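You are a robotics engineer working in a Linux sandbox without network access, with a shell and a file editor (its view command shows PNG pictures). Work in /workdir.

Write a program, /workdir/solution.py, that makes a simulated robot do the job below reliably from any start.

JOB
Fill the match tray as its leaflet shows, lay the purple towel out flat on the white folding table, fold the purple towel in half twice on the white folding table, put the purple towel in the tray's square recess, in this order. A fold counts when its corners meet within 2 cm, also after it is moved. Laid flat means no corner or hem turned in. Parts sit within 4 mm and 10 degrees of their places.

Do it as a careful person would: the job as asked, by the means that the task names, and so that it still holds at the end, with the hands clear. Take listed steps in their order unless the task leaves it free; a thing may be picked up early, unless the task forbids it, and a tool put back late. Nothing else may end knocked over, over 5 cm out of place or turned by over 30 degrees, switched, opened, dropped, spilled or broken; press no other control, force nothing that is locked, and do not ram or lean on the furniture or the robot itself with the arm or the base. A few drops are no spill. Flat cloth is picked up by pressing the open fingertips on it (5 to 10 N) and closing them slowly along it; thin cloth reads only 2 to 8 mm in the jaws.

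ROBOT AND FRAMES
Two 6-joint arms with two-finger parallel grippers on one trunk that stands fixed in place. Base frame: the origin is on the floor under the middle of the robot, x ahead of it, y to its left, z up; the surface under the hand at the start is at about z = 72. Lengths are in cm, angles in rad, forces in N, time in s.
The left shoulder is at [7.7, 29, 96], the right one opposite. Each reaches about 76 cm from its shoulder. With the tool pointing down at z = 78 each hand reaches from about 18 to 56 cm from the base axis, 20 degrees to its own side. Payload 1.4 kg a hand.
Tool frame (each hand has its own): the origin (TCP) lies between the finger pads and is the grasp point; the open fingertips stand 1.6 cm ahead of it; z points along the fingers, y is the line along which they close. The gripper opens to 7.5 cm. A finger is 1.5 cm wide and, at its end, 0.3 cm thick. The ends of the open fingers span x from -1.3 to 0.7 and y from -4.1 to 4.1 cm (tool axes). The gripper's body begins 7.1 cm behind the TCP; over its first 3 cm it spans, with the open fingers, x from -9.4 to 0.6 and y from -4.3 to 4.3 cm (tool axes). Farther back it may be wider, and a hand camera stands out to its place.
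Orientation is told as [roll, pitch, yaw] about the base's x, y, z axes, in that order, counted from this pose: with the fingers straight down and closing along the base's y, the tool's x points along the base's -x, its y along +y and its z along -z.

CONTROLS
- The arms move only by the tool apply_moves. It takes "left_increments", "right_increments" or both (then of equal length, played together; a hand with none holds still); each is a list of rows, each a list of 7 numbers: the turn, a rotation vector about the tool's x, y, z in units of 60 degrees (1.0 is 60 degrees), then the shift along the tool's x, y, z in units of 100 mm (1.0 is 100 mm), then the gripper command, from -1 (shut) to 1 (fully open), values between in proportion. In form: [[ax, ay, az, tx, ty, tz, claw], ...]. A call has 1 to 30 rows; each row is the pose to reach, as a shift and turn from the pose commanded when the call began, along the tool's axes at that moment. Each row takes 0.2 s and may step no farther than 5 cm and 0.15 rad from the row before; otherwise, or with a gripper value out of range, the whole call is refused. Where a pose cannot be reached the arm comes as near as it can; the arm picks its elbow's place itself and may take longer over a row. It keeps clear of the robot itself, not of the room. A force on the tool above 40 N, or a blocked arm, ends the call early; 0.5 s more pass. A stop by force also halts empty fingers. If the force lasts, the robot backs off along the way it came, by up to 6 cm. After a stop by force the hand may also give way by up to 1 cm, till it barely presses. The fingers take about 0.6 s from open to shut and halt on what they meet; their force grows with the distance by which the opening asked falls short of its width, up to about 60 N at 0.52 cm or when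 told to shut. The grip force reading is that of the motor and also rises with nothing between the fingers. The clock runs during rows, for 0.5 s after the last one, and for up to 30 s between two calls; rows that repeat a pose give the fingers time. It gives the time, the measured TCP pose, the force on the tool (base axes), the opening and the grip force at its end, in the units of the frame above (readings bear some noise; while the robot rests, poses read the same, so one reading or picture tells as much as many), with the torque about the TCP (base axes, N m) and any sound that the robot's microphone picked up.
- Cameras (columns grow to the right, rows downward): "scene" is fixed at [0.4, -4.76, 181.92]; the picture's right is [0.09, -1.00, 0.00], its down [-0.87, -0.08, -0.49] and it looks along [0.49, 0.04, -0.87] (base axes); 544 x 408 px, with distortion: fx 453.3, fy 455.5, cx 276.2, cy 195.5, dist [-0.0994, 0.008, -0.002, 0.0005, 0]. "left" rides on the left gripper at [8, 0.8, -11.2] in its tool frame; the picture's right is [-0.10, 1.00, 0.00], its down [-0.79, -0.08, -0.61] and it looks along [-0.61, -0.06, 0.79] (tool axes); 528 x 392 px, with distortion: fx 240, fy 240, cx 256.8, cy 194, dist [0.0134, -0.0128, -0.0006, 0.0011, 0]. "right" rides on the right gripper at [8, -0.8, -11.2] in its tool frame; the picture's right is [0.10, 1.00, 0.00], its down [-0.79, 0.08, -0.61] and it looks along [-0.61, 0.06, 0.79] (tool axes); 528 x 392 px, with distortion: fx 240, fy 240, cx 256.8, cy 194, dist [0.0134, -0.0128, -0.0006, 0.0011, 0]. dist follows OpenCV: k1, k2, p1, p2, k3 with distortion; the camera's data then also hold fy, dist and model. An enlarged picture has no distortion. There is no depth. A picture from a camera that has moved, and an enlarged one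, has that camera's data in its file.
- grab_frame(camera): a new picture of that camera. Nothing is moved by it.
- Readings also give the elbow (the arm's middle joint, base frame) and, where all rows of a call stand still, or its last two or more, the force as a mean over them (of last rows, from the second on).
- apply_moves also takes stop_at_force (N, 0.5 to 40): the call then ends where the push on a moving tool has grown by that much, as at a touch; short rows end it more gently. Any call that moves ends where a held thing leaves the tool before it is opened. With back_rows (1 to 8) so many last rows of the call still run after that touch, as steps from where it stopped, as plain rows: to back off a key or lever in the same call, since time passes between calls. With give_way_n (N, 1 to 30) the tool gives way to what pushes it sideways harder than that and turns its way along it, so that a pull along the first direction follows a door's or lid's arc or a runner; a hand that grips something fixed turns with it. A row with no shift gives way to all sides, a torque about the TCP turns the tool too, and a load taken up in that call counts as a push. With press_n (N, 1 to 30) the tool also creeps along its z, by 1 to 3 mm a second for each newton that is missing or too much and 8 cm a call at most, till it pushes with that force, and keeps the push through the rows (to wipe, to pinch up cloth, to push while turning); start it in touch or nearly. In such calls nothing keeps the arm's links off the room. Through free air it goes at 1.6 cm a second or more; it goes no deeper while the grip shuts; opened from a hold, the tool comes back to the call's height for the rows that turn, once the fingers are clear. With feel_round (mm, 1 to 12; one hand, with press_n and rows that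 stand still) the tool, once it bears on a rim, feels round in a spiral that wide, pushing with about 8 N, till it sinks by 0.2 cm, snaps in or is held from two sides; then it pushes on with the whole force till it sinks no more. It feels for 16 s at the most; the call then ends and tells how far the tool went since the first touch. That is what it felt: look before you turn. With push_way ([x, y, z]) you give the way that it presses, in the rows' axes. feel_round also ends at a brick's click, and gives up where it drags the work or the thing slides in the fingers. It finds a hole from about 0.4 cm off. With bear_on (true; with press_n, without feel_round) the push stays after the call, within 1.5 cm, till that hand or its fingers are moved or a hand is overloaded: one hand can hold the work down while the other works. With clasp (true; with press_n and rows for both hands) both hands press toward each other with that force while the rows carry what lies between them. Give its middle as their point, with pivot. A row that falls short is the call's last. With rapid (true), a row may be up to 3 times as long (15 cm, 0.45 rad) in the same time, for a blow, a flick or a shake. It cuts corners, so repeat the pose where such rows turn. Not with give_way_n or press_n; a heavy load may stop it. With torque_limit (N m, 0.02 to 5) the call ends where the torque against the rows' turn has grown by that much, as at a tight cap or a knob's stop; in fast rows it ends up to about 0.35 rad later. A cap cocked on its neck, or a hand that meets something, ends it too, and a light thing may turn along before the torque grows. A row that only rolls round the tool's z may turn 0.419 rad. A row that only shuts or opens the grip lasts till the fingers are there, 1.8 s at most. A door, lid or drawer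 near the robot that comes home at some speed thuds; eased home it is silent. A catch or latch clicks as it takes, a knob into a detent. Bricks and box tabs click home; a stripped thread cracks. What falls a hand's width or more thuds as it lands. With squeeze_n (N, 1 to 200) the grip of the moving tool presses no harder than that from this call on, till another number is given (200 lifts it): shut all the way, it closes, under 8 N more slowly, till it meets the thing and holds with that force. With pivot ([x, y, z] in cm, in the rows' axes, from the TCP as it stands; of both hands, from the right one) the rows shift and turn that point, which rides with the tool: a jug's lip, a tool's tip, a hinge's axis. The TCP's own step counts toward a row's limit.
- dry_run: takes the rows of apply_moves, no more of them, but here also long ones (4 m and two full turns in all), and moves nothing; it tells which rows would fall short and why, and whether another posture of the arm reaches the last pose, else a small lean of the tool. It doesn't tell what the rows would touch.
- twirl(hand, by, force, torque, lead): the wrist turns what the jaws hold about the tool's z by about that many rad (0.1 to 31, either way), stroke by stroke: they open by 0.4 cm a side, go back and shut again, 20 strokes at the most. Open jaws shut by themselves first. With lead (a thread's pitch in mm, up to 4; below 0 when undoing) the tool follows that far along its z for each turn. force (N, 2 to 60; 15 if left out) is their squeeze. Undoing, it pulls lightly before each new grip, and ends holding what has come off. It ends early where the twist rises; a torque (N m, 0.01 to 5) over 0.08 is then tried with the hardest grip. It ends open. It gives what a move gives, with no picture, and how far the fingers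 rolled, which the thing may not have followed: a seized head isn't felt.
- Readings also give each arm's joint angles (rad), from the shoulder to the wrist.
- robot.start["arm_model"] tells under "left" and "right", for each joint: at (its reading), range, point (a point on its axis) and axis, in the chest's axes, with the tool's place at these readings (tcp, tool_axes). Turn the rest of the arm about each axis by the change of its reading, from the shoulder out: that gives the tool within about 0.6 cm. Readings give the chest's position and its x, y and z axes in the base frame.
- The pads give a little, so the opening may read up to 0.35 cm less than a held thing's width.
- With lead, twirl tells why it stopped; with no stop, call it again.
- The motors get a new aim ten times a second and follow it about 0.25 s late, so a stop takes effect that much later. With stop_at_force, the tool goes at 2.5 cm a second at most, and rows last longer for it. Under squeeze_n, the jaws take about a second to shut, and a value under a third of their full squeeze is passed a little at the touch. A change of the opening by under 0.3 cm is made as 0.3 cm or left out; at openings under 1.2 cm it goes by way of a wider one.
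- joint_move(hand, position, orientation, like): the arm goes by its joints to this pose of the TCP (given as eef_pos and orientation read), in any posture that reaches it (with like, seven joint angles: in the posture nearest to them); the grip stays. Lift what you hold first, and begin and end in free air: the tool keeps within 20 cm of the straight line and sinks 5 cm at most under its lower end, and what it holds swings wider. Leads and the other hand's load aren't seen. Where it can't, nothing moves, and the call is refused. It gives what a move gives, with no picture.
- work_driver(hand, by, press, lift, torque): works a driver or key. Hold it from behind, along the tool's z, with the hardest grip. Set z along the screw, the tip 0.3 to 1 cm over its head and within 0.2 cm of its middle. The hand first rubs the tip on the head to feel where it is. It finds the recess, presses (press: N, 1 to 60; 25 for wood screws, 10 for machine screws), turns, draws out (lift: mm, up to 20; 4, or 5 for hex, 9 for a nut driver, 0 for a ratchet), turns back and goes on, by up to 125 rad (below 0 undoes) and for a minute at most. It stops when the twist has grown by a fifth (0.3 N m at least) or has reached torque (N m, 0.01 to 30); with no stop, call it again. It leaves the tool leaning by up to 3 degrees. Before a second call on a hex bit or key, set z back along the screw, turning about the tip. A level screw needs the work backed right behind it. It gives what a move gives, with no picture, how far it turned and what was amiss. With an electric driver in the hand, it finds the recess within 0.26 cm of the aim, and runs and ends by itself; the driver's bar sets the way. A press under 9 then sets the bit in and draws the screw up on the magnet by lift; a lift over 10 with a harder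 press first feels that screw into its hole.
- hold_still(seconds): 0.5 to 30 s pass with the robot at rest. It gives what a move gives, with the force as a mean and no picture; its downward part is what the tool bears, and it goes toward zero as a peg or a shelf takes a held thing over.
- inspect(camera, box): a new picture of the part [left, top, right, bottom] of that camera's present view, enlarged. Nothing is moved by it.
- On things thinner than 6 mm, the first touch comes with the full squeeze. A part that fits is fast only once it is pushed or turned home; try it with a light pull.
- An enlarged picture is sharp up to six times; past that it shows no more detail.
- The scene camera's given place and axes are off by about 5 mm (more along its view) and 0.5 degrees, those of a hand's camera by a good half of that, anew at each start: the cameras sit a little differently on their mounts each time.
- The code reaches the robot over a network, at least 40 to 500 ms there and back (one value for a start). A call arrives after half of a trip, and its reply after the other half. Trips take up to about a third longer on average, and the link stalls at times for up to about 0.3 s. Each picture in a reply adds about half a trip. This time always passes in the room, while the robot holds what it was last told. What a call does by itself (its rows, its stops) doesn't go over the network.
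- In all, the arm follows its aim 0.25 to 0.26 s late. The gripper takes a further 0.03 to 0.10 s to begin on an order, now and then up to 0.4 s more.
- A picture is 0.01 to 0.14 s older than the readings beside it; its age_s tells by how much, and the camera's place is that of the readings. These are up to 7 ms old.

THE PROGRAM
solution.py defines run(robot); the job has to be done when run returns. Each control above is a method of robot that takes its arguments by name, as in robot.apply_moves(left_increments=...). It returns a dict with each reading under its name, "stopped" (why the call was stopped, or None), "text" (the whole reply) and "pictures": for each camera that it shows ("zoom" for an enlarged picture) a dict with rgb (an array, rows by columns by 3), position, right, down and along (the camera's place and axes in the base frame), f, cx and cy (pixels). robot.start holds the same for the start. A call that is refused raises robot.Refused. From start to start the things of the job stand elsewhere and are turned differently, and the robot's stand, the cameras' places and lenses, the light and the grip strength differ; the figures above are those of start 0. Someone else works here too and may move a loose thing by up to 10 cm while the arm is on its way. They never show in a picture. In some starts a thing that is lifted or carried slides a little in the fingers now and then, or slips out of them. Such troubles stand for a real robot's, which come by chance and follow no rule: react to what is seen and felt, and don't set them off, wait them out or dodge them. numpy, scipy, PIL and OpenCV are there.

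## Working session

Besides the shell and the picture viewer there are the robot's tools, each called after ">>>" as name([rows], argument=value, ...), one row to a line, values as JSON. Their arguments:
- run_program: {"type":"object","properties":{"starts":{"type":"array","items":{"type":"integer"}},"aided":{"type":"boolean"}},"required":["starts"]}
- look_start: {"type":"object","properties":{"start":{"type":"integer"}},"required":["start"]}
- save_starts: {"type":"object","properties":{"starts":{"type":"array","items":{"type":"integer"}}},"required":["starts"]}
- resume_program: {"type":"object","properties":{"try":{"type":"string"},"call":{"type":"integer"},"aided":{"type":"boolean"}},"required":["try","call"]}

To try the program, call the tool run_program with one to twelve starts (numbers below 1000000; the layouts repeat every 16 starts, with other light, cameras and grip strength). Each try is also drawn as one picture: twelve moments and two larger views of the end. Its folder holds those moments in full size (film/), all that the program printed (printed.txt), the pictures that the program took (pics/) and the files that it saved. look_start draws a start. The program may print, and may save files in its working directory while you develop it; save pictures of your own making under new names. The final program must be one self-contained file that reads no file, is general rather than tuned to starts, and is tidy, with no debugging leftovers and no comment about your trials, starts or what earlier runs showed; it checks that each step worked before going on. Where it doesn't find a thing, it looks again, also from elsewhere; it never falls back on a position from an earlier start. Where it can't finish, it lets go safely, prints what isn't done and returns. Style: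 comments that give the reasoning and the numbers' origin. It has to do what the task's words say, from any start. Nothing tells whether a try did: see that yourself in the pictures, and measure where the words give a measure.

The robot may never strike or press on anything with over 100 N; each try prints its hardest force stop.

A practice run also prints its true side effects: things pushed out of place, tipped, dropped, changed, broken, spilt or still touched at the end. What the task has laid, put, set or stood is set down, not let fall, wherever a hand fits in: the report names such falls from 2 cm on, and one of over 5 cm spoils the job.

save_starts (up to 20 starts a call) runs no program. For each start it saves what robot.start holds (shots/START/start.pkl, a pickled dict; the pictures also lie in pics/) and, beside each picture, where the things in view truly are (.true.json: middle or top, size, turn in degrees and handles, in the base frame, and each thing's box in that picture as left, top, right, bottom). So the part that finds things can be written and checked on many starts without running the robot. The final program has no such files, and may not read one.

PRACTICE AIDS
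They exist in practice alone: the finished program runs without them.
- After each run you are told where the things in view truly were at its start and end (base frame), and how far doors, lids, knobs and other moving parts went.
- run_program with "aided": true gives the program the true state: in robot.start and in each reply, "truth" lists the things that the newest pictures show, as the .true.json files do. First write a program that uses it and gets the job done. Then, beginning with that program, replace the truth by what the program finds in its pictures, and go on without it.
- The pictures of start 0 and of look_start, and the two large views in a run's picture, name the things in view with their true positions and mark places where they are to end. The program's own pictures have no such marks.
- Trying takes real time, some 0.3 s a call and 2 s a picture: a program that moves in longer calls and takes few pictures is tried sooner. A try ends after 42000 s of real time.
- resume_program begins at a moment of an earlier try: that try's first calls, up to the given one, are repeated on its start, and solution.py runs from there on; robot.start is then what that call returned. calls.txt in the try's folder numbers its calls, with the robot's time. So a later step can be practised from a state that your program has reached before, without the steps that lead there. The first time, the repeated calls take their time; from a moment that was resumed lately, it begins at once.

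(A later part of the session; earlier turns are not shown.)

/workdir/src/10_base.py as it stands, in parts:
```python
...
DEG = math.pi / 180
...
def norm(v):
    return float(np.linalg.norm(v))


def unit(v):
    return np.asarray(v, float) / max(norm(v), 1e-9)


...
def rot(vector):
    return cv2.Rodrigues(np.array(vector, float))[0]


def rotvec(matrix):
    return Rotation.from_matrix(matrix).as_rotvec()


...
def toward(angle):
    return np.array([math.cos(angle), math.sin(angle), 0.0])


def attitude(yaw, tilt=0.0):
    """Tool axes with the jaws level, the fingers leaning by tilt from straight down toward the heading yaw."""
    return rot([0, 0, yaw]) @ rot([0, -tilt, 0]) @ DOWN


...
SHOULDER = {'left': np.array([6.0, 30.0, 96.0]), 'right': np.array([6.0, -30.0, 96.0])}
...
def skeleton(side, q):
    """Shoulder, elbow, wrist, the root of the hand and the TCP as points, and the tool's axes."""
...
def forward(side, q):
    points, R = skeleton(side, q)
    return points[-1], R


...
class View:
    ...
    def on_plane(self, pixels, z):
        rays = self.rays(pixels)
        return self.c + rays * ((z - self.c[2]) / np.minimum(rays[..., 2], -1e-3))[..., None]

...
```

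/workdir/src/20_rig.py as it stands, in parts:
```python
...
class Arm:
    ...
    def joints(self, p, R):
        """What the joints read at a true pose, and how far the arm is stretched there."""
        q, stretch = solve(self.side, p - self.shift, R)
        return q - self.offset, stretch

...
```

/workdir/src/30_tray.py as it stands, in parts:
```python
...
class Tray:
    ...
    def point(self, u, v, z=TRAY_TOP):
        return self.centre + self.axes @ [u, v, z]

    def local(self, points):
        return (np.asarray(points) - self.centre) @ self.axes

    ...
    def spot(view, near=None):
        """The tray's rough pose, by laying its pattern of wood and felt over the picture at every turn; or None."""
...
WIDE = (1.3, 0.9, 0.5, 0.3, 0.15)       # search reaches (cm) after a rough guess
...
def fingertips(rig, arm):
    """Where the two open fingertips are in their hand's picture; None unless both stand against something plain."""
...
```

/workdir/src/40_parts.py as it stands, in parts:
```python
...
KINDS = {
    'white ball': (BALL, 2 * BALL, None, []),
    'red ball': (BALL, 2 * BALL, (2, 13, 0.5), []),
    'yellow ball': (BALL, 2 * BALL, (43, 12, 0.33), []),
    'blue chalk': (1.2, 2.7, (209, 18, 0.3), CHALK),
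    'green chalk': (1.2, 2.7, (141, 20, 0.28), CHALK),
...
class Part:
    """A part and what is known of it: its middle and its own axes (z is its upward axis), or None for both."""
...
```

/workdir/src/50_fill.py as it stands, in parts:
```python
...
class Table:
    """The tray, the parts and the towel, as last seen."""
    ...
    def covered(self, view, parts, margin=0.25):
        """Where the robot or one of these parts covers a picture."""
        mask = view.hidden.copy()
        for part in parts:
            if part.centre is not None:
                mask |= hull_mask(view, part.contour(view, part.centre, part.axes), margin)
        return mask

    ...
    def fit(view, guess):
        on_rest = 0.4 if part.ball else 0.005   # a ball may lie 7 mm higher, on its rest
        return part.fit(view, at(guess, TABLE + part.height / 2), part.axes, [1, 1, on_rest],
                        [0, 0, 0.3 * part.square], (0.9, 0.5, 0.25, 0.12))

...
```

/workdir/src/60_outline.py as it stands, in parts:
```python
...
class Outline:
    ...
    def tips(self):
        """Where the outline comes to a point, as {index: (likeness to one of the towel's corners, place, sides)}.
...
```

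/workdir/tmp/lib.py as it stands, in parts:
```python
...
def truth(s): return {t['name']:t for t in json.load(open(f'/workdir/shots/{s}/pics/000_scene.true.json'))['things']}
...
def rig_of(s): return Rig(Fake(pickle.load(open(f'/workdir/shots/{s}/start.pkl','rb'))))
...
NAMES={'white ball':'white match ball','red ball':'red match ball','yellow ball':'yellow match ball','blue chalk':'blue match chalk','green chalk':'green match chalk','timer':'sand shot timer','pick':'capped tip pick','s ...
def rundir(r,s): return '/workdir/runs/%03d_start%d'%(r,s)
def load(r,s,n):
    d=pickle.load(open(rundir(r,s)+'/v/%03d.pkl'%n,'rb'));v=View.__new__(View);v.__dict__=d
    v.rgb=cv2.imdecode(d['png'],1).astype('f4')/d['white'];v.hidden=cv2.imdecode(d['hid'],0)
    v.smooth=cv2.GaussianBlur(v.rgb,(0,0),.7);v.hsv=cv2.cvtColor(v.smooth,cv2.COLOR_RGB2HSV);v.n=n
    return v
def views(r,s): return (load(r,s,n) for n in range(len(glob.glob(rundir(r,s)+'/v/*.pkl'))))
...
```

```bash
cd /workdir; grep -E 'plan |search|take_part|close_look|STOP' runs/013_start0/dev.txt | cut -c1-230 | head -40; echo; grep -E 'plan |push|sight_seat|seat_in|take_part|close_look' runs/013_start15/dev.txt | sed -n '41,200p' | cut -c9-175 | cut -d']' -f2-; grep -B3 -A3 'take_part None' runs/013_start14/dev.txt | cut -c1-200
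```

```text
[  56.6  301 p13] search [('white ball', np.float64(0.88), 0.2), ('red ball', np.float64(0.92), 0.2), ('yellow ball', np.float64(0.93), 0.3), ('blue chalk', np.float64(0.85), 0.2), ('green chalk', np.float64(0.81), 0.2), ('timer',
[  56.6  302 p13] plan white ball cost 0.19 right take yaw/tilt 30.0 8.0 seat put 14.957 8.0
[  64.3  344 p15] close_look True [ 45.7  -12.61  75.1 ] vs truth [0.   0.49 0.  ]
[  72.5  379 p15] take_part [-0.32  0.    0.48] gap 6.08
[  80.9  426 p17] plan red ball cost 0.797 right take yaw/tilt 60.0 22.0 seat put -60.219 8.0
[  85.8  454 p19] close_look True [25.94 -5.35 76.02] vs truth [-0.06  0.65  0.22]
[  92.4  484 p19] take_part [-0.39 -0.    0.53] gap 6.08
[ 106.4  573 p21] plan yellow ball cost 0.377 right take yaw/tilt 45.0 8.0 seat put -60.191 8.0
[ 113.6  614 p23] close_look True [33.9  -5.43 75.94] vs truth [-0.1   0.57  0.14]
[ 122.9  657 p23] take_part [-0.57 -0.    0.38] gap 6.08
[ 135.6  738 p25] plan blue chalk cost 0.511 right take yaw/tilt 35.854 8.0 seat put -0.226 8.0
[ 142.5  774 p27] close_look True [39.53  4.75 73.36] vs truth [0.13 0.75 0.06]
[ 150.5  812 p27] take_part [-0.01 -0.    1.91] gap 2.33
[ 172.1  978 p30] plan green chalk cost 0.738 right take yaw/tilt 24.119 8.0 seat put -90.218 8.0
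[ 177.3 1008 p32] close_look True [33.15  9.82 73.36] vs truth [0.25 0.92 0.06]
[ 183.6 1039 p32] take_part [ 0.14 -0.    1.99] gap 2.33
[ 207.4 1225 p35] plan timer cost 1.817 right take yaw/tilt 45.0 22.0 seat put 44.728 22.0
[ 215.8 1269 p37] close_look False None vs truth None
[ 215.8 1269 p37] take_part None gap 4.04
[ 330.3 1761 p50] search [('timer', np.float64(0.92), 0.9)]
[ 330.3 1761 p50] plan timer cost 1.208 right take yaw/tilt 45.0 22.0 seat put 44.728 22.0
[ 342.7 1819 p52] close_look False None vs truth None
[ 342.7 1819 p52] take_part None gap 4.02
[ 457.7 2274 p65] search [('timer', 0.0, None)]
[ 461.9 2295 p67] search [('timer', np.float64(0.86), 0.2)]
[ 461.9 2295 p67] plan timer cost 1.205 right take yaw/tilt 45.0 22.0 seat put 44.728 22.0
[ 471.4 2331 p69] close_look True [45.74 13.29 74.51] vs truth [0.74 1.49 0.01]
[ 480.5 2367 p69] take_part [1.22 0.   2.5 ] gap 2.23
[ 501.4 2449 p72] plan pick cost 0.623 right take yaw/tilt 30.0 8.0 seat put -59.904 8.0
[ 506.0 2461 p74] close_look True [ 35.22 -14.34  74.09] vs truth [-0.08  0.36 -0.01]
[ 512.5 2472 p74] take_part [ 0.15 -0.    1.68] gap 1.51
[ 535.5 2548 p77] plan shaper cost 2.857 right take yaw/tilt 45.0 28.0 seat put 74.748 28.0
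[ 543.0 2569 p79] close_look True [51.8   9.52 73.51] vs truth [0.6  1.32 0.01]
[ 551.3 2600 p79] take_part [0.17 0.   1.77] gap 2.68

 plan green chalk cost 2.383 right take yaw/tilt 20.453 22.0 seat put 89.878 22.0
 close_look True [51.77  3.67 73.36] vs truth [0.57 0.67 0.06]
 take_part [ 0.22 -0.    1.87] gap 2.35
 sight_seat foot off [ 0.02 -0.64  1.17] true [ 0.01 -0.73  1.59] lean [-9.09  9.61]
       push [-0.04  0.24 -0.3 ] F [-0.57  0.42 -0.3 ]
       push [ 0.42 -0.03 -0.89] F [-4.67 -0.15  2.1 ]
       push [ 0.34  0.01 -1.07] F [-1.27 -0.    2.8 ]
       push [ 0.56  0.09 -1.33] F [0.7  1.56 2.9 ]
       push [ 0.27  0.12 -1.32] F [-0.28  0.57  4.1 ]
 seat_in_pocket True foot z -1.325 F [-0.2 -0.6  4.1]
 plan timer cost 1.875 right take yaw/tilt -0.0 22.0 seat put -45.213 22.0
 close_look True [ 60.28 -16.57  74.51] vs truth [0.58 0.43 0.01]
 take_part [ 0.28 -0.    2.08] gap 2.24
 sight_seat foot off [-0.32  0.54  1.76] true [-0.4   0.62  2.07] lean [ 9.26 -9.56]
       push [-0.76 -0.02 -0.1 ] F [-1.06 -0.92  0.1 ]
       push [ 0.44 -0.01 -0.07] F [-1.83 -1.    0.2 ]
       push [2.03 0.67 0.19] F [2.89 1.5  0.4 ]
       push [ 2.2  0.7 -0.2] F [1.48 1.77 2.9 ]
       push [ 2.08  1.06 -0.35] F [0.49 0.21 7.  ]
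 seat_in_pocket False foot z -0.347 F [ 0.5 -0.2  7. ]
 sight_seat foot off [-0.29  1.26  1.76] true [-0.31  1.32  2.07] lean [ 9.44 -9.54]
       push [-1.2   0.07 -0.03] F [-0.56 -1.13 -0.2 ]
       push [ 0.31 -0.1  -0.12] F [-1.48 -1.35 -0.1 ]
       push [1.73 0.6  0.05] F [0.14 0.42 0.9 ]
       push [ 1.96  0.69 -0.28] F [-0.08  1.48  4.5 ]
       push [ 2.12  0.93 -0.35] F [0.49 1.35 8.1 ]
 seat_in_pocket False foot z -0.349 F [1.3 0.6 8.1]
 sight_seat foot off [-0.17  0.01  1.57] true [-0.21  0.12  1.87] lean [ 9.43 -9.7 ]
       push [-0.27 -0.32 -0.36] F [-1.27 -0.57  1.3 ]
       push [ 0.24 -0.11 -0.68] F [-2.76 -0.08 -0.3 ]
       push [ 0.17 -0.05 -0.94] F [-2.89 -1.35 -1.5 ]
       push [ 0.14  0.07 -1.64] F [0.42 1.84 2.8 ]
       push [ 0.05  0.12 -1.74] F [-0.    0.42  5.5 ]
 seat_in_pocket True foot z -1.74 F [0.3 0.3 5.5]
 plan pick cost 1.563 right take yaw/tilt 45.0 15.0 seat put -75.065 15.0
 close_look True [39.08 11.94 74.1 ] vs truth [0.28 1.04 0.  ]
 take_part [ 0.52 -0.    1.89] gap 1.5
 sight_seat foot off [-0.24  0.78  1.88] true [-0.22  0.78  2.46] lean [  3.23 -13.2 ]
       push [-0.57 -0.21 -0.08] F [-0.24  0.27  0.  ]
       push [ 1.19 -0.19 -0.32] F [-1.6  -1.75  1.4 ]
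       push [ 2.79 -0.14 -0.4 ] F [-0.56 -1.71  0.5 ]
       push [ 3.07 -0.16 -0.38] F [0.82 1.13 6.9 ]
       push [ 3.32  0.03 -0.47] F [ 1.49 -1.02  8.1 ]
 seat_in_pocket False foot z -0.47 F [-0.6 -1.7  8.1]
 sight_seat foot off [0.2  1.51 1.87] true [0.28 1.58 2.26] lean [  3.33 -13.01]
       push [-0.85  0.07 -0.07] F [-1.22 -3.81  0.  ]
       push [ 0.67  0.03 -0.14] F [-1.46 -1.99 -0.1 ]
       push [ 2.45  0.25 -0.14] F [ 1.38  1.29 -1.5 ]
       push [ 2.79  0.13 -0.39] F [0.66 1.69 5.4 ]
       push [ 2.68  0.13 -0.48] F [ 0.91 -0.86  7.3 ]
 seat_in_pocket False foot z -0.479 F [-0.6 -1.1  7.3]
 sight_seat foot off [-0.21  0.33  1.82] true [-0.22  0.38  2.26] lean [  3.27 -13.01]
       push [-0.21 -0.46 -0.35] F [-1.75 -1.5   0.8 ]
       push [ 0.26 -0.45 -0.36] F [-3.56 -0.91  1.  ]
       push [ 0.45 -0.03 -0.42] F [-1.8  -0.55  1.2 ]
       push [ 0.38 -0.03 -1.74] F [0.73 3.53 1.9 ]
       push [ 0.18 -0.01 -1.76] F [ 0.19 -0.05  0.9 ]
 seat_in_pocket True foot z -1.758 F [ 0.  -0.2  0.9]
 plan shaper cost 0.607 right take yaw/tilt 45.0 8.0 seat put -120.024 8.0
 close_look True [37.37 -0.87 73.51] vs truth [0.07 0.73 0.01]
 take_part [0.11 0.   1.74] gap 2.69
 sight_seat foot off [0.35 0.44 1.48] true [0.08 0.51 1.44] lean [ -6.93 -11.73]
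       push [-0.43 -0.33 -0.09] F [-0.11 -1.22  0.9 ]
       push [ 0.16 -0.   -0.66] F [-3.39  1.27 -0.2 ]
       push [ 0.05  0.17 -0.91] F [-2.95  2.11 -0.7 ]
       push [ 0.18 -0.04 -1.4 ] F [ 0.26 -2.85  3.3 ]
       push [-0.07  0.02 -1.35] F [-0.32  0.16  3.4 ]
 seat_in_pocket True foot z -1.346 F [0.3 0.2 3.4]
[  69.3  371 p17] search [('white ball', np.float64(0.74), 2.7), ('red ball', np.float64(0.95), 1.1), ('yellow ball', np.float64(0.81), 2.2), ('blue chalk', np.float64(0.84), 1.1), ('green chalk', np.
[  69.3  371 p17] plan white ball cost 0.268 right take yaw/tilt 30.0 8.0 seat put 14.052 8.0
[  81.5  426 p18] close_look False [41.92 -5.87 75.85] vs truth [0.12 0.73 0.05]
[  81.5  426 p18] take_part None gap 7.51
[  81.5  426 p18] plan white ball cost 0.173 right take yaw/tilt 30.0 8.0 seat put 14.052 8.0
[  83.7  438 p19]    pfit white ball q 0.979 d [-0.   -0.    0.79]
[  83.7  441 p20]    pfit white ball q 1.0 d [0.   0.03 0.79]
```

```bash
cd /workdir; cat tmp/lib.py; python3 - <<'E'
import pickle,glob
for f in sorted(glob.glob('/workdir/runs/013_start1/v/*.pkl')):
    d=pickle.load(open(f,'rb'));print(f[-7:-4],d['cam'],d['tag'],end='; ')
E
python3 - <<'E'
import pickle
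s=pickle.load(open('/workdir/shots/1/start.pkl','rb'));print([k for k in s]);print(s['chest position'],s['chest axes'])
E
```

```text
import glob,pickle,json,time,sys
for f in sorted(glob.glob('/workdir/src/[1-8]0_*.py')): exec(compile(open(f).read(),f,'exec'))
np.set_printoptions(precision=2,suppress=True,linewidth=190)
def truth(s): return {t['name']:t for t in json.load(open(f'/workdir/shots/{s}/pics/000_scene.true.json'))['things']}
class Fake:
    def __init__(s,start): s.start=start
def rig_of(s): return Rig(Fake(pickle.load(open(f'/workdir/shots/{s}/start.pkl','rb'))))
def u8(v): return np.clip(v.rgb[:,:,::-1]*220,0,255).astype('u1').copy()
def sheet(ims,n,w=None,out='/workdir/tmp/a.png'):
    w=w or min(544,1632//n);h=w*3//4
    ims=[cv2.resize(i,(w,h),interpolation=cv2.INTER_AREA) for i in ims]
    while len(ims)%n: ims.append(ims[0]*0)
    cv2.imwrite(out,np.vstack([np.hstack(ims[i:i+n]) for i in range(0,len(ims),n)]))
NAMES={'white ball':'white match ball','red ball':'red match ball','yellow ball':'yellow match ball','blue chalk':'blue match chalk','green chalk':'green match chalk','timer':'sand shot timer','pick':'capped tip pick','shaper':'round tip shaper'}
def rundir(r,s): return '/workdir/runs/%03d_start%d'%(r,s)
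def load(r,s,n):
    d=pickle.load(open(rundir(r,s)+'/v/%03d.pkl'%n,'rb'));v=View.__new__(View);v.__dict__=d
    v.rgb=cv2.imdecode(d['png'],1).astype('f4')/d['white'];v.hidden=cv2.imdecode(d['hid'],0)
    v.smooth=cv2.GaussianBlur(v.rgb,(0,0),.7);v.hsv=cv2.cvtColor(v.smooth,cv2.COLOR_RGB2HSV);v.n=n
    return v
def views(r,s): return (load(r,s,n) for n in range(len(glob.glob(rundir(r,s)+'/v/*.pkl'))))
def show(v,hid=False,label=None):
    im=u8(v)
    if hid: cv2.drawContours(im,cv2.findContours(v.hidden,cv2.RETR_LIST,cv2.CHAIN_APPROX_SIMPLE)[0],-1,(255,255,0),1)
    cv2.putText(im,label or f'{v.n} {v.tag}',(4,22),0,.8,(0,255,255),2);return im
def dots(im,px,col=(0,255,0),r=1):
    for p in np.reshape(px,(-1,2)):
        if np.isfinite(p).all() and abs(p).max()<5000: cv2.circle(im,(int(round(p[0])),int(round(p[1]))),r,col,-1)
    return im
000 scene calibrate; 001 scene calibrate; 002 scene calibrate; 003 left fingertips; 004 left calibrate; 005 left calibrate; 006 left calibrate; 007 right fingertips; 008 right calibrate; 009 right calibrate; 010 right calibrate; 011 scene overview; 012 scene overview; 013 right views_of; 014 left views_of; 015 right close_look; 016 right close_look; 017 right update_tray; 018 right carry_part; 019 right close_look; 020 right close_look; 021 right update_tray; 022 right carry_part; 023 right close_look; 024 right close_look; 025 right update_tray; 026 right carry_part; 027 right close_look; 028 right close_look; 029 right update_tray; 030 right sight_seat; 031 right carry_part; 032 right close_look; 033 right close_look; 034 right update_tray; 035 right sight_seat; 036 right carry_part; 037 right close_look; 038 right close_look; 039 right update_tray; 040 right sight_seat; 041 right carry_part; 042 right close_look; 043 right close_look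; 044 right update_tray; 045 right sight_seat; 046 right carry_part; 047 right close_look; 048 right close_look; 049 right update_tray; 050 right sight_seat; 051 right carry_part; 052 scene run; ['stopped', 'text', 'time', 'left_eef_pos', 'left_orientation', 'left_ft_force', 'left_wrist_torque', 'left_finger_gap', 'left_gripper_force', 'left_joint angles', 'left_elbow', 'right_eef_pos', 'right_orientation', 'right_ft_force', 'right_wrist_torque', 'right_finger_gap', 'right_gripper_force', 'right_joint angles', 'right_elbow', 'chest position', 'chest axes', 'pictures', 'arm_model']
[-0.0, 0.02, 96.0] [[1.0, 0.0, 0.0], [0.0, 1.0, 0.0], [0.0, 0.0, 1.0]]
```

```bash
cd /workdir; cat > tmp/c1.py <<'E'
exec(open('tmp/lib.py').read())
S=[int(a) for a in sys.argv[2:]];out={}
for s in S:
    rig=rig_of(s);T=truth(s);rec=[]
    for v in views(13,s):
        if v.cam=='scene': continue
        a=v.arms[v.cam];tr=v.truth.get('wooden match tray') or T['wooden match tray']
        tray=Tray(*tr['centre'][:2],(tr['yaw']+90)*DEG)
        if v.tag=='fingertips':
            continue
        if v.tag in('calibrate','update_tray','carry_part'):
            table=Table(rig,tray);vv=copy.copy(v)
            for p in table.parts:
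                t=v.truth.get(NAMES[p.name])
                if t: p.centre,p.axes=np.array(t['centre']),rot([0,0,t['yaw']*DEG])
            vv.hidden=table.covered(v,table.parts,0.5)
            if v.tag=='calibrate':
                rough=Tray.spot(vv,tray)
                if not rough: continue
                f,q=rough.fit(vv,0.08,2.0,WIDE)
                c=tray.centre+tray.axes@rough.local(f.c);Rr=tray.axes@rough.axes.T@f.R
            else:
                f,q=tray.fit(vv,0.05,2.0,(1.3,0.9,0.5,0.3,0.15,0.1));c,Rr=f.c,f.R
            if q>0.7: rec.append(('tray',v.cam,v.n,v.tag,a['read'],c,Rr,tray.point(0,0)))
        elif v.tag=='close_look' and v.f>300:
            # the part in the middle of the zoom
            mid=v.on_plane(v.size/2,74.)
            nm=min(KINDS,key=lambda k:norm(np.array(v.truth.get(NAMES[k],{'centre':[0,0,0]})['centre'])-mid))
            t=v.truth[NAMES[nm]];p=Part(nm);c0=np.array(t['centre'],float)
            g=v.on_plane(v.size/2,c0[2])
            c,ax,q=p.fit(v,g,rot([0,0,t['yaw']*DEG]),[1,1,.005],[0,0,.3*p.square],(0.9,0.5,0.25,0.12))
            if q>0.6: rec.append(('ray',v.cam,v.n,nm,a['read'],v.R.T@unit(c-v.c),c0))
        last=v
    out[s]=dict(rec=rec,arms=last.arms,eye0={k:(a.eye,a.eye_axes,a.first_read) for k,a in rig.arms.items()})
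    print(s,len(rec),flush=True)
pickle.dump(out,open('tmp/c1_%s.pkl'%sys.argv[1],'wb'))
E
(python3 tmp/c1.py a 0 1 3 4 6 8 & python3 tmp/c1.py b 10 11 12 13 14 15; wait)
```

```text
10 27
0 24
1 26
11 26
3 28
12 29
4 26
13 27
6 26
14 28
8 20
15 33
```

```bash
cd /workdir; cat > tmp/c2.py <<'E'
exec(open('tmp/lib.py').read())
data={**pickle.load(open('tmp/c1_a.pkl','rb')),**pickle.load(open('tmp/c1_b.pkl','rb'))}
def torques(side,q):
    P,R=skeleton(side,q);out=toward(q[0])
    # lever arms (cm) of three lumped masses about shoulder, elbow, wrist
    hand=P[3]+8*R[:,2]
    return np.array([(P[1]-P[0])@out,(P[2]-P[1])@out,(hand-P[2])@out])
def campose(side,x,read,e0):
    off,sh,tilt,de,dR,sag=x[:6],x[6:9],x[9:12],x[12:15],x[15:18],x[18:24]
    l=torques(side,read)/25
    q=read+off+np.array([0,sag[0]*(1.5*l[0]+l[1]+.6*l[2]),sag[1]*(l[1]+.6*l[2]),sag[2]*l[2],0,0])+np.array([sag[3]*read[0],0,0,0,sag[4]*read[4],sag[5]*read[5]])
    p,R=forward(side,q);B=rot(tilt);p=SHOULDER[side]+B@(p-SHOULDER[side])+sh;R=B@R
    return p+R@(e0[0]+de),R@rot(dR)@e0[1],p
def resid(x,side,rec,e0):
    r=[]
    for k in rec:
        c,R,_=campose(side,x,k[4],e0)
        if k[0]=='tray':
            sight=(k[7]-k[5])@k[6];far=max(1,(norm(sight)/30)**2)
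            r+=[(c+R@sight-k[7])/(0.12+0.002*norm(sight)*far),rotvec(k[6]@R.T)/(0.0045*far)]
        else:
            d=R.T@(k[6]-c);r.append((d[:2]/d[2]-k[5][:2]/k[5][2])*d[2]/0.12)
    return np.concatenate(r)
base=np.r_[[.03]*3,[.06]*3,[3]*3,[1e-5]*3,[.3]*3,[.005]*3,[1e-5]*6]
models={'base':{},'tilt':{9:.03,10:.03},'sag':{18:.02,19:.02,20:.03},'scale':{21:.03,22:.03,23:.03},'tilt+sag':{9:.03,10:.03,18:.02,19:.02,20:.03}}
if __name__=='__main__':
  for name,m in models.items():
    sp=base.copy()
    for i,v in m.items(): sp[i]=v
    print(name)
    for s,d in data.items():
        rec=[k for k in d['rec'] if k[1]=='right'];e0=d['eye0']['right']
        def f(x):
            e=resid(x,'right',rec,e0);return np.r_[x/sp,e/(1+(e/3)**2)**.25]
        o=least_squares(f,np.zeros(24),x_scale=sp);x=o.x
        print('  %2d cost %6.1f n %d'%(s,2*o.cost,len(o.fun)-24),'off',(x[:6]/DEG).round(1),'sh',x[6:9].round(1),(x[list(m)]/DEG).round(2))
E
python3 tmp/c2.py
```

```text
base
   0 cost  153.7 n 114 off [ 0.3 -0.2  1.9  1.4 -1.9 -2.3] sh [1.5 0.5 0.5] []
   1 cost   69.2 n 118 off [-0.3 -0.2  1.4 -0.2  1.   1.8] sh [ 0.8 -0.2  0.8] []
   3 cost  165.7 n 120 off [-0.1  0.2  2.1 -2.2 -0.1  0.3] sh [0.3 0.1 0.7] []
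   4 cost  117.8 n 118 off [-0.1 -0.6  1.4 -0.2  0.3  1. ] sh [ 0.7 -0.1 -0.2] []
   6 cost  126.6 n 118 off [-0.2 -0.3  1.3 -0.5  0.9  0.9] sh [ 0.5 -0.1  0.1] []
   8 cost   45.5 n 82 off [-0.9  0.3  1.9  1.   1.9  0.9] sh [ 1.6 -0.1  0.2] []
  10 cost  163.7 n 120 off [-0.1 -0.4  1.1 -0.7  1.  -3.4] sh [ 0.3 -0.   0.2] []
  11 cost  290.3 n 118 off [ 0.2 -0.3  1.6 -3.1 -0.3  1. ] sh [-0.4 -0.1  0.3] []
  12 cost  123.7 n 140 off [-0.  -0.4  1.1 -1.1  0.6  3.3] sh [ 0.2 -0.2  0. ] []
  13 cost  199.8 n 122 off [-0.1  0.   0.9 -2.2  0.3  1. ] sh [-0.3 -0.1  0.1] []
  14 cost  144.5 n 130 off [ 0.5 -0.5  1.4  1.2 -2.3  3.9] sh [ 1.2  0.1 -0.2] []
  15 cost  142.3 n 160 off [ 0.2 -0.2  1.3 -2.3 -1.   1.9] sh [-0.2  0.1  0.6] []
tilt
   0 cost  143.6 n 114 off [ 0.3  1.1  1.   2.  -1.9 -2.3] sh [1.3 0.6 0.1] [-0.02 -1.06]
   1 cost   55.2 n 118 off [-0.4  1.1  0.5  0.5  1.   1.7] sh [ 0.6 -0.1  0.4] [-0.14 -1.19]
   3 cost  146.3 n 120 off [-0.3  1.   0.8 -0.8  0.3  0.1] sh [0.  0.2 0.2] [-0.17 -1.04]
   4 cost   98.4 n 118 off [-0.1  1.1  0.2  0.7  0.3  1. ] sh [ 0.4 -0.  -0.6] [ 0.12 -1.39]
   6 cost  118.6 n 118 off [-0.3  0.8  0.7 -0.1  1.   0.8] sh [ 0.3 -0.1 -0.1] [-0.03 -0.86]
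   8 cost   31.2 n 82 off [-0.9  1.1  0.8  2.2  2.1  0.8] sh [ 1.3 -0.  -0.2] [-0.28 -0.93]
  10 cost  143.0 n 120 off [-0.2  1.5  0.4 -0.5  1.  -3.4] sh [0.  0.  0.1] [ 0.06 -1.39]
  11 cost  272.4 n 118 off [ 0.   1.   0.  -1.7 -0.   0.8] sh [-0.8 -0.  -0.4] [-0.01 -1.23]
  12 cost  116.2 n 140 off [ 0.1  0.5  0.7 -0.7  0.3  3.4] sh [ 0.1 -0.3 -0.2] [ 0.16 -0.83]
  13 cost  186.9 n 122 off [-0.2  1.2  0.4 -2.   0.4  0.9] sh [-0.5 -0.  -0. ] [-0.05 -1.07]
  14 cost  126.3 n 130 off [ 0.5  1.2  0.4  1.8 -2.4  3.9] sh [ 0.9  0.1 -0.5] [ 0.2  -1.32]
  15 cost  104.2 n 160 off [ 0.2  1.7  0.4 -1.7 -1.1  1.8] sh [-0.5  0.2  0.2] [-0.03 -1.6 ]
sag
   0 cost  142.8 n 114 off [ 0.3 -1.7  1.7  1.4 -1.9 -2.3] sh [1.6 0.6 0.3] [0.49 0.55 1.35]
   1 cost   66.1 n 118 off [-0.3 -0.9  1.4 -0.4  1.   1.8] sh [ 0.9 -0.2  0.8] [0.2  0.55 0.44]
   3 cost  158.8 n 120 off [-0.1 -0.7  1.8 -2.3 -0.1  0.3] sh [0.5 0.2 0.8] [0.26 0.82 0.14]
   4 cost  111.1 n 118 off [-0.  -1.6  1.3 -0.4  0.3  1. ] sh [ 0.8 -0.1 -0.2] [ 0.32  0.7  -0.41]
   6 cost  124.8 n 118 off [-0.2 -0.9  1.4 -0.6  0.9  0.9] sh [ 0.6 -0.1  0.1] [0.18 0.25 0.29]
   8 cost   37.0 n 82 off [-0.8 -0.6  1.4  0.8  1.9  0.9] sh [ 1.7 -0.1  0.4] [0.26 1.14 0.1 ]
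  10 cost  155.2 n 120 off [-0.1 -1.3  1.2 -1.4  1.  -3.3] sh [ 0.5 -0.1  0.3] [ 0.24  1.03 -0.53]
  11 cost  275.4 n 118 off [ 0.2 -2.2  1.7 -2.4 -0.3  1. ] sh [-0.2 -0.1 -0.2] [0.6  0.01 0.78]
  12 cost  115.5 n 140 off [ 0.1 -1.3  1.3 -1.7  0.6  3.4] sh [ 0.4 -0.3  0.4] [0.28 0.69 0.89]
  13 cost  195.6 n 122 off [-0.1 -1.   1.2 -2.6  0.3  1. ] sh [-0.2 -0.1  0.2] [0.26 0.55 0.25]
  14 cost  138.2 n 130 off [ 0.5 -1.6  1.4  0.9 -2.2  3.9] sh [ 1.4  0.1 -0.2] [0.3  0.77 0.45]
  15 cost  130.1 n 160 off [ 0.3 -1.7  1.4 -2.7 -1.   2. ] sh [ 0.  -0.   0.5] [0.42 0.93 0.39]
scale
   0 cost  143.5 n 114 off [ 0.4  0.1  1.   1.8 -1.9 -2.1] sh [1.3 0.4 0.2] [-0.75 -0.05 -0.13]
   1 cost   56.2 n 118 off [-0.1 -0.   0.6  0.3  1.   2. ] sh [ 0.5 -0.4  0.5] [-0.99 -0.01  0.09]
   3 cost  138.6 n 120 off [ 0.4  0.3  0.1 -0.2 -0.1  0.5] sh [-0.1 -0.1  0.3] [-0.99 -1.47  0.02]
   4 cost   98.6 n 118 off [ 0.3 -0.1  0.2  0.5  0.3  1.3] sh [ 0.3 -0.3 -0.3] [-1.02 -0.22  0.16]
   6 cost  112.9 n 118 off [0.1 0.  0.4 0.1 0.9 1.1] sh [ 0.2 -0.3 -0.1] [-0.8  -0.61  0.03]
   8 cost   37.5 n 82 off [-0.5  0.3  0.6  2.2  1.9  1.3] sh [ 1.3 -0.3 -0.3] [-0.73  0.15  0.02]
  10 cost  142.7 n 120 off [ 0.2  0.   0.3 -0.4  1.  -3.1] sh [ 0.  -0.2  0.1] [-1.03 -0.02 -0.01]
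  11 cost  276.4 n 118 off [ 0.7 -0.   0.4 -2.1 -0.3  1.3] sh [-0.6 -0.3  0. ] [-0.76 -0.72  0.08]
  12 cost  119.3 n 140 off [-0.  -0.3  0.6 -0.8  0.6  3.4] sh [ 0.  -0.3 -0. ] [-0.59  0.08  0.03]
  13 cost  182.8 n 122 off [ 0.2  0.3  0.1 -1.8  0.3  1.3] sh [-0.6 -0.3 -0.1] [-0.91  0.05  0.05]
  14 cost  122.5 n 130 off [ 0.9 -0.   0.3  1.8 -2.3  4.3] sh [ 0.9 -0.1 -0.4] [-1.    0.16  0.04]
  15 cost  107.0 n 160 off [ 0.6  0.3  0.5 -1.9 -1.   2.3] sh [-0.5 -0.2  0.5] [-0.97 -1.2   0.1 ]
tilt+sag
   0 cost  135.6 n 114 off [ 0.2 -0.5  1.   2.1 -1.8 -2.4] sh [ 1.4  0.6 -0. ] [-0.13 -0.88  0.43  0.29  1.44]
   1 cost   54.1 n 118 off [-0.4  0.6  0.6  0.4  1.1  1.7] sh [ 0.7 -0.1  0.4] [-0.16 -1.11  0.11  0.23  0.67]
   3 cost  145.5 n 120 off [-0.3  0.4  0.9 -0.8  0.3  0.1] sh [0.1 0.2 0.2] [-0.19 -0.92  0.12  0.05  0.06]
   4 cost   97.0 n 118 off [-0.1  0.4  0.3  0.6  0.3  1. ] sh [ 0.5 -0.  -0.6] [ 0.07 -1.24  0.17  0.25 -0.05]
   6 cost  118.3 n 118 off [-0.3  0.5  0.8 -0.1  1.   0.8] sh [ 0.4 -0.1 -0.1] [-0.03 -0.82  0.07  0.02  0.35]
   8 cost   30.5 n 82 off [-0.9  0.6  0.8  2.   2.   0.9] sh [ 1.4 -0.  -0. ] [-0.2  -0.8   0.1   0.37  0.09]
  10 cost  141.0 n 120 off [-0.1  1.1  0.3 -1.   1.  -3.3] sh [0.1 0.  0.3] [ 0.01 -1.25  0.02  0.78 -0.54]
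  11 cost  263.2 n 118 off [-0.  -1.1  0.7 -1.3  0.1  0.8] sh [-0.6  0.  -0.7] [-0.14 -0.92  0.51 -0.28  0.88]
  12 cost  112.2 n 140 off [ 0.1 -0.4  0.9 -1.2  0.5  3.4] sh [ 0.2 -0.3  0.1] [ 0.06 -0.62  0.22  0.36  0.95]
  13 cost  186.0 n 122 off [-0.2  0.8  0.5 -2.3  0.4  0.9] sh [-0.4 -0.   0.1] [-0.03 -0.98  0.08  0.41  0.12]
  14 cost  124.9 n 130 off [ 0.5  0.7  0.4  1.6 -2.4  3.9] sh [ 1.   0.1 -0.4] [ 0.18 -1.22  0.11  0.34  0.66]
  15 cost  101.3 n 160 off [ 0.2  0.9  0.5 -1.8 -1.1  1.9] sh [-0.4  0.1  0.2] [ 0.01 -1.49  0.17  0.25  0.78]
```

```bash
cd /workdir; cat > tmp/c3.py <<'E'
exec(open('tmp/c2.py').read().split("if __name__")[0])
sp=base.copy()
for i,v in {9:.03,10:.03,21:.03}.items(): sp[i]=v
for s,d in data.items():
    rec=[k for k in d['rec'] if k[1]=='right'];e0=d['eye0']['right']
    def f(x):
        e=resid(x,'right',rec,e0);return np.r_[x/sp,e/(1+(e/3)**2)**.25]
    o=least_squares(f,np.zeros(24),x_scale=sp);x=o.x
    print('  %2d cost %6.1f n %d'%(s,2*o.cost,len(o.fun)-24),'off',(x[:6]/DEG).round(1),'sh',x[6:9].round(1),(x[[9,10,21]]/DEG).round(2))
    if s in(11,13):
        for k in rec:
            c,R,_=campose('right',x,k[4],e0)
            if k[0]=='tray': print('     ',k[2],k[3][:8],k[4].round(2),'dc',(c-k[5]).round(2),'dR',(rotvec(R@k[6].T)/DEG).round(2))
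            else:
                dd=R.T@(k[6]-c);print('     ',k[2],k[3][:8],k[4].round(2),'ray',((dd[:2]/dd[2]-k[5][:2]/k[5][2])*dd[2]).round(2))
E
python3 tmp/c3.py
```

```text
   0 cost  141.1 n 114 off [ 0.3  0.9  0.7  2.2 -1.8 -2.2] sh [1.2 0.5 0.1] [-0.09 -0.81 -0.47]
   1 cost   50.9 n 118 off [-0.3  0.8  0.3  0.7  1.1  1.9] sh [ 0.5 -0.2  0.3] [-0.21 -0.75 -0.62]
   3 cost  137.8 n 120 off [ 0.1  0.5  0.2 -0.3  0.4  0.3] sh [-0.1  0.   0.1] [-0.41 -0.45 -0.77]
   4 cost   94.3 n 118 off [ 0.1  0.8 -0.1  0.8  0.4  1.1] sh [ 0.3 -0.1 -0.6] [-0.03 -0.95 -0.55]
   6 cost  112.7 n 118 off [-0.1  0.3  0.3  0.2  1.1  1. ] sh [ 0.2 -0.2 -0.1] [-0.12 -0.3  -0.66]
   8 cost   28.4 n 82 off [-0.7  0.8  0.2  2.7  2.1  1.1] sh [ 1.2 -0.1 -0.4] [-0.29 -0.69 -0.46]
  10 cost  137.5 n 120 off [ 0.   1.   0.1 -0.4  1.1 -3.2] sh [-0.  -0.1  0. ] [-0.03 -0.83 -0.66]
  11 cost  269.3 n 118 off [ 0.3  0.7 -0.3 -1.5  0.   0.9] sh [-0.8 -0.1 -0.4] [-0.15 -0.89 -0.47]
      9 calibrat [0.34 0.4  1.65 1.09 0.   0.02] dc [-0.06  0.12  0.04] dR [-0.07  0.2   0.23]
      10 calibrat [ 0.35 -0.22  2.39  0.53 -0.02  0.03] dc [-0.06  0.06 -0.  ] dR [-0.25  0.13  0.08]
      11 calibrat [ 0.62  0.11  2.08  0.82 -0.4   1.23] dc [-0.05  0.04 -0.08] dR [-0.31 -0.08 -0.02]
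      16 update_t [ 0.45  0.61  1.56  0.88  0.01 -0.09] dc [ 0.04 -0.11  0.06] dR [ 0.1  -0.05 -0.12]
      17 carry_pa [ 0.45  0.62  1.56  0.86  0.02 -0.09] dc [ 0.04 -0.08  0.12] dR [ 0.12  0.12 -0.11]
      19 yellow b [ 0.97  0.67  1.57  0.8  -0.03  0.17] ray [0.02 0.05]
      20 update_t [ 0.09  0.47  1.77  0.81 -0.01  0.07] dc [-0.03  0.08  0.06] dR [-0.17 -0.16 -0.04]
      21 carry_pa [ 0.08  0.49  1.79  0.77 -0.    0.07] dc [0.04 0.04 0.21] dR [-0.09  0.16  0.02]
      24 update_t [ 0.31  0.51  1.72  0.89  0.12 -1.01] dc [ 0.08 -0.11  0.06] dR [-0.14  0.2  -0.05]
      25 carry_pa [ 0.31  0.5   1.73  0.86  0.12 -1.01] dc [0.12 0.01 0.26] dR [-0.34  0.35  0.03]
      28 update_t [ 0.32  0.74  1.33  0.94  0.46 -1.23] dc [-0.   -0.2  -0.15] dR [ 0.8  -0.48 -0.3 ]
      30 carry_pa [ 0.32  0.82  1.39  0.8   0.47 -1.23] dc [ 0.07 -0.15  0.01] dR [ 0.25  0.18 -0.16]
      32 green ch [ 1.07  0.53  1.95  0.7   0.   -0.44] ray [0.03 0.03]
      33 update_t [ 0.41  0.89  1.08  1.21 -0.   -1.18] dc [ 0.02 -0.03  0.22] dR [-0.52  0.27 -0.09]
      35 carry_pa [ 0.41  0.92  1.2   1.05  0.   -1.18] dc [-0.29 -0.32 -0.36] dR [ 1.69 -0.59 -0.76]
      37 timer [ 0.81  0.61  1.74  0.69 -0.    0.  ] ray [-0.06 -0.01]
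      38 update_t [ 0.25  0.77  1.27  1.04  0.1  -0.81] dc [ 0.11 -0.12  0.05] dR [0.08 0.46 0.08]
      40 carry_pa [ 0.26  0.8   1.35  0.92  0.11 -0.8 ] dc [-1.23 -0.84 -1.06] dR [ 3.06 -4.65  0.99]
      42 pick [ 0.49  1.05  0.96  0.9   0.02 -0.05] ray [-0.16 -0.06]
      43 update_t [ 0.13  0.7   1.38  1.05  0.26 -1.45] dc [ 0.2   0.05 -0.01] dR [-0.06  0.57  0.09]
      45 carry_pa [ 0.13  0.75  1.49  0.9   0.27 -1.45] dc [-0.29  0.86  0.34] dR [-2.57 -0.92 -0.22]
      47 shaper [ 0.68  1.08  0.93  1.03  0.02 -0.12] ray [-0.03 -0.08]
      48 update_t [ 0.02  0.73  1.34  1.   -0.1   0.77] dc [ 0.07 -0.31 -0.27] dR [ 0.35 -0.26  0.2 ]
  12 cost  114.9 n 140 off [ 0.   0.4  0.5 -0.6  0.3  3.4] sh [-0.  -0.3 -0.2] [ 0.16 -0.67 -0.34]
  13 cost  180.8 n 122 off [ 0.1  0.7  0.1 -1.7  0.4  1.1] sh [-0.6 -0.2 -0.1] [-0.09 -0.5  -0.66]
      10 calibrat [ 0.03  0.52  1.47  1.14 -0.01  0.02] dc [ 0.01 -0.16 -0.04] dR [ 0.28 -0.04 -0.06]
      11 calibrat [ 0.05 -0.09  2.3   0.51 -0.02  0.03] dc [ 0.02  0.04 -0.02] dR [-0.08 -0.14  0.03]
      12 calibrat [ 0.28  0.22  1.95  0.83 -0.4   1.2 ] dc [-0.04  0.09 -0.09] dR [-0.12  0.    0.01]
      16 white ba [0.57 0.79 1.35 0.88 0.   0.02] ray [0.01 0.03]
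      17 update_t [ 0.17  0.68  1.46  0.91  0.01 -0.1 ] dc [ 0.01 -0.15 -0.06] dR [ 0.29 -0.13 -0.21]
      18 carry_pa [ 0.18  0.67  1.48  0.88  0.01 -0.1 ] dc [-0.02 -0.03  0.04] dR [ 0.26 -0.11  0.17]
      21 update_t [-0.03  0.63  1.52  0.95 -0.13  0.99] dc [ 0.01 -0.05 -0.03] dR [-0.1   0.02 -0.09]
      22 carry_pa [-0.02  0.62  1.57  0.9  -0.12  1.  ] dc [-0.02  0.18  0.04] dR [-0.04 -0.03  0.13]
      24 yellow b [ 0.71  0.59  1.7   0.74  0.01 -0.09] ray [ 0.08 -0.  ]
      25 update_t [-0.2   0.66  1.48  0.95 -0.11  0.82] dc [ 0.1   0.1  -0.06] dR [-0.32  0.17 -0.12]
      26 carry_pa [-0.2   0.66  1.49  0.92 -0.11  0.82] dc [ 0.03 -0.14  0.07] dR [ 0.26 -0.04 -0.04]
      28 blue cha [ 0.69  0.18  2.45  0.43  0.09 -0.72] ray [0.05 0.06]
      29 update_t [ 0.17  1.    0.84  1.18 -0.02  0.14] dc [ 0.41 -0.16  0.03] dR [ 0.03  1.13 -0.2 ]
      31 carry_pa [ 0.18  1.04  0.98  1.02 -0.04  0.16] dc [-0.    0.13  0.05] dR [-0.25  0.07 -0.31]
      33 green ch [ 0.61  0.33  2.24  0.48  0.07 -0.6 ] ray [-0.04  0.04]
      34 update_t [ 0.13  0.92  1.    1.23  0.13 -1.46] dc [ 0.15 -0.03 -0.15] dR [-0.15  0.48 -0.06]
      36 carry_pa [ 0.13  0.95  1.13  1.05  0.14 -1.46] dc [-1.84  0.19 -0.09] dR [-0.19 -6.39 -0.03]
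      38 timer [ 0.67  1.1   0.83  0.97  0.03 -0.14] ray [ 0.01 -0.1 ]
      39 update_t [ 0.    0.85  1.13  1.06 -0.22  1.01] dc [ 0.04 -0.03 -0.14] dR [-0.21 -0.09 -0.23]
      41 carry_pa [-0.01  0.88  1.22  0.94 -0.22  1.01] dc [0.27 0.08 0.19] dR [0.05 1.11 0.33]
      43 pick [ 0.47  0.55  1.87  0.61 -0.   -0.08] ray [-0.08 -0.04]
      44 update_t [-0.12  0.93  0.97  1.21 -0.13  1.16] dc [-0.14 -0.05 -0.07] dR [-0.12 -0.27  0.1 ]
      46 carry_pa [-0.13  0.97  1.1   1.06 -0.12  1.16] dc [-0.32 -0.13  0.27] dR [ 0.78 -0.41  0.55]
      48 shaper [ 0.44  1.05  0.98  0.99  0.01 -0.1 ] ray [-0.14  0.07]
      49 update_t [-0.13  0.94  0.96  1.28  0.13 -1.72] dc [ 0.16 -0.06  0.01] dR [-0.03  0.15  0.02]
  14 cost  119.6 n 130 off [ 0.8  0.7  0.1  2.  -2.3  4.1] sh [ 0.8 -0.1 -0.5] [ 0.09 -0.7  -0.67]
  15 cost  101.1 n 160 off [ 0.3  1.4  0.1 -1.6 -1.   2. ] sh [-0.6  0.1  0.2] [-0.08 -1.2  -0.42]
```

```bash
cd /workdir; grep -h ' pinch \[' runs/011_start1/dev.txt | cut -c1-330 | head -5; python3 - <<'E'
import re,glob,numpy as np
np.set_printoptions(precision=2,suppress=True,linewidth=190)
for s in (0,1,3,5,6,7,8,9,11,20,21,28):
    t=open(f'/workdir/runs/011_start{s}/dev.txt').read()
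    r=re.findall(r"\('(left|right)', \((-?\d+), (-?\d+)\), 'gap', ([\d.]+), 'tip', array\(\[([^\]]*)\]\)",t)
    for side in('left','right'):
        print(s,side[0],' '.join('(%.0f,%.0f)%+.1f'%(*(p:=np.array(k[4].split(','),float))[:2],p[2]-72) for k in r if k[0]==side and float(k[3])<0.5)[:170])
E
```

```text
[ 742.6 2046 p139] pinch [('left', (-57, 43), 'gap', 0.46, 'tip', array([63.13,  6.72, 71.68]), 'off', array([ 0.36,  0.2 , -0.62]), 'F', array([2.46, 0.79, 6.68])), ('right', (6, 43), 'gap', 0.38, 'tip', array([52.31,  4.4 , 72.87]), 'off', array([0.47, 0.91, 0.57]), 'F', array([1.76, 2.26, 5.67]))]
[ 792.7 2298 p145] pinch [('left', (-57, 18), 'gap', 0.23, 'tip', array([57.15, 24.41, 71.7 ]), 'off', array([ 0.06,  0.07, -0.6 ]), 'F', array([1.99, 0.53, 6.48])), ('right', (29, 25), 'gap', 0.3, 'tip', array([52.44,  3.29, 72.42]), 'off', array([ 0.38, -0.22,  0.12]), 'F', array([-1.33, -1.67, 10.28]))]
[ 840.3 2659 p151] pinch [('left', (-253, 2), 'gap', 0.3, 'tip', array([56.73, 21.95, 71.72]), 'off', array([ 0.02,  0.11, -0.58]), 'F', array([3.04, 1.15, 6.74])), ('right', (27, 18), 'gap', 0.42, 'tip', array([50.89,  1.73, 72.39]), 'off', array([ 0.24, -0.35,  0.09]), 'F', array([-0.92, -1.86,  9.66]))]
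[ 876.8 2920 p158] pinch [('left', (-18, 10), 'gap', 0.76, 'tip', array([37.16, 27.33, 72.19]), 'off', array([-0.42,  0.31, -0.6 ]), 'F', array([1.08, 1.76, 5.2 ]))]
[ 910.4 3133 p164] pinch [('right', (-18, 10), 'gap', 0.87, 'tip', array([32.85,  9.79, 73.38]), 'off', array([-0.2 , -0.14, -0.3 ]), 'F', array([ 0.1 , -0.52,  7.19]))]
0 l (62,8)+0.1 (44,47)+0.1 (44,47)+0.1 (62,36)+0.1 (62,36)+0.1 (65,27)+0.1 (44,42)+0.1 (43,42)+0.1 (62,36)+0.1 (51,43)+0.3 (53,40)+0.0 (59,35)+0.3
0 r (63,-7)+0.2 (31,32)+1.1 (31,33)+1.5 (51,20)+0.7 (51,19)+0.7 (58,10)+0.5 (31,26)+1.0 (30,26)+1.0 (51,20)+0.7 (44,25)+1.1 (38,28)+1.0
1 l (63,7)-0.3 (57,24)-0.3 (57,22)-0.3
1 r (52,4)+0.9 (52,3)+0.4 (51,2)+0.4
3 l (62,9)+0.1 (59,22)+0.0 (35,45)+0.2 (55,34)+0.3 (36,45)+0.6
3 r 
5 l (56,3)-0.1 (30,28)+0.3 (51,18)+0.1 (29,21)+0.3 (52,19)+0.0 (30,9)+0.5 (51,19)+0.1 (51,20)+0.1 (52,19)+0.1
5 r (28,19)+1.0 (52,11)+0.7 (29,9)+1.0 (31,13)+1.0 (52,-2)+0.5 (52,-3)+0.5
6 l (65,9)-0.0 (58,24)+0.0 (41,40)+0.0 (41,27)+0.2 (41,42)+0.1 (37,30)+0.0 (39,33)+0.2 (60,27)+0.1 (49,47)+0.2 (47,45)+0.7 (52,45)+0.2 (46,32)+0.5 (38,35)+0.4 (37,35)+0.3 (63
6 r (47,10)+0.7 (27,22)+0.8
7 l (57,9)-0.4 (54,34)-0.3 (55,35)-0.3 (33,37)+0.1 (54,35)-0.3 (54,33)-0.3 (28,-16)+1.0 (43,35)+0.1
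7 r (48,-0)+0.8 (54,16)+0.6 (55,17)+0.7 (33,22)+1.2 (53,14)+0.6 (51,12)+0.6 (32,19)+1.7 (33,-36)+0.8 (38,14)+0.6
8 l (56,3)-0.2 (34,31)+0.1 (32,19)+0.2 (31,19)+0.1 (32,24)+0.1 (55,21)-0.2 (29,2)+0.1 (55,20)-0.2
8 r (34,15)+0.8 (30,7)+0.8 (49,5)+0.2 (29,4)+0.4 (53,-1)+0.2 (52,-1)+0.2 (52,-2)+0.1
9 l (61,8)-0.2 (49,50)-0.1 (53,43)+0.2 (45,47)+0.4 (42,41)-0.1 (45,49)+0.2 (40,39)-0.1
9 r 
11 l (52,2)+0.3 (31,26)+0.2 (33,40)+0.3 (53,24)+0.1 (30,28)+0.3
11 r (29,28)+0.8 (52,10)+0.5 (27,12)+0.6
20 l (52,-3)+0.3 (45,36)+0.2 (60,24)-0.0 (43,34)+0.1 (34,-20)+2.3 (37,11)-0.1 (29,15)+0.0 (59,26)+0.0 (34,24)+0.4
20 r (63,-9)+0.2 (49,21)+0.7 (49,6)+0.4 (33,19)+0.9 (29,-33)+0.6 (50,7)+0.4 (50,7)+0.4 (51,6)+0.4
21 l (61,-4)-0.1 (29,10)+0.2 (55,23)+0.1 (27,6)+0.5 (30,15)+0.6
21 r (59,-11)+0.7 (52,9)+0.6 (50,2)+0.5 (40,4)+0.7 (32,18)+1.1
28 l (48,-6)+0.2 (41,29)+0.1 (41,29)+0.1 (54,22)+0.0
28 r (51,-21)+0.4 (45,9)+0.7 (45,8)+0.6 (50,1)+0.4
```

```bash
cd /workdir; cat > tmp/c4.py <<'E'
# calibration inputs (tray sights, fingertips) and touches of runs 011 and 013
exec(open('tmp/lib.py').read());import re
out={}
for r,s in eval(sys.argv[2]):
    rig=rig_of(s%16);T=truth(s%16);rec=[];tips={};last=None
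    if s>15: rig=None
    for n in range(24):
        v=load(r,s,n)
        if v.tag=='overview': last=v;break
        if v.cam=='scene': continue
        a=v.arms[v.cam];tr=T['wooden match tray'];tray=Tray(*tr['centre'][:2],(tr['yaw']+90)*DEG)
        if v.tag=='fingertips' and rig:
            arm=rig.arms[v.cam];arm.read=a['read'];arm.gap=a['gap']
            class RG: look=staticmethod(lambda *k: v)
            t=fingertips(RG,arm)
            if t: tips[v.cam]=(t[0].K,t[0].dist,t[1],t[2])
        elif v.tag=='calibrate':
            rough=Tray.spot(v,tray)
            if not rough: continue
            f,q=rough.fit(v,0.08,2.0,WIDE)
            if q>.5: rec.append(('tray',v.cam,v.n,v.tag,a['read'],tray.centre+tray.axes@rough.local(f.c),tray.axes@rough.axes.T@f.R,tray.point(0,0)))
    if rig is None: continue
    e0={k:(a.eye,a.eye_axes,a.first_read) for k,a in rig.arms.items()}
    for k,a in rig.arms.items(): a.offset,a.shift=last.arms[k]['offset'],last.arms[k]['shift']
    t=open(rundir(r,s)+'/dev.txt').read()
    for k in re.findall(r"\('(left|right)', \((-?\d+), (-?\d+)\), 'gap', ([\d.]+), 'tip', array\(\[([^\]]*)\]\)",t):
        if .15<float(k[3])<.5:
            R=attitude(int(k[1])*DEG,int(k[2])*DEG);tip=np.array(k[4].split(','),float)
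            if tip[1]>-12: rec.append(('touch',k[0],0,'',rig.arms[k[0]].joints(tip-R@pad(R),R)[0],pad(R),tip))
    out[r,s]=dict(rec=rec,tips=tips,eye0=e0,arms=last.arms);print(r,s,len(rec),list(tips),flush=True)
pickle.dump(out,open('tmp/c4_%s.pkl'%sys.argv[1],'wb'))
E
(python3 tmp/c4.py a "[(11,s) for s in (0,1,3,5,6,7,8,9,11)]" & python3 tmp/c4.py b "[(13,s) for s in (0,1,3,4,6,8,10,11,12,13,14,15)]"; wait)
```

```text
13 0 6 ['left', 'right']
11 0 26 ['left', 'right']
13 1 6 ['left', 'right']
11 1 12 ['left', 'right']
13 3 6 ['left', 'right']
11 3 10 ['left', 'right']
13 4 6 ['left', 'right']
11 5 21 ['left', 'right']
13 6 6 ['left', 'right']
11 6 20 ['left', 'right']
13 8 6 ['left', 'right']
11 7 20 ['left', 'right']
13 10 6 ['left', 'right']
11 8 21 ['left', 'right']
13 11 6 ['left', 'right']
11 9 12 ['left', 'right']
13 12 6 ['left', 'right']
11 11 14 ['left', 'right']
13 13 5 ['left', 'right']
13 14 7 ['left', 'right']
13 15 7 ['left', 'right']
```

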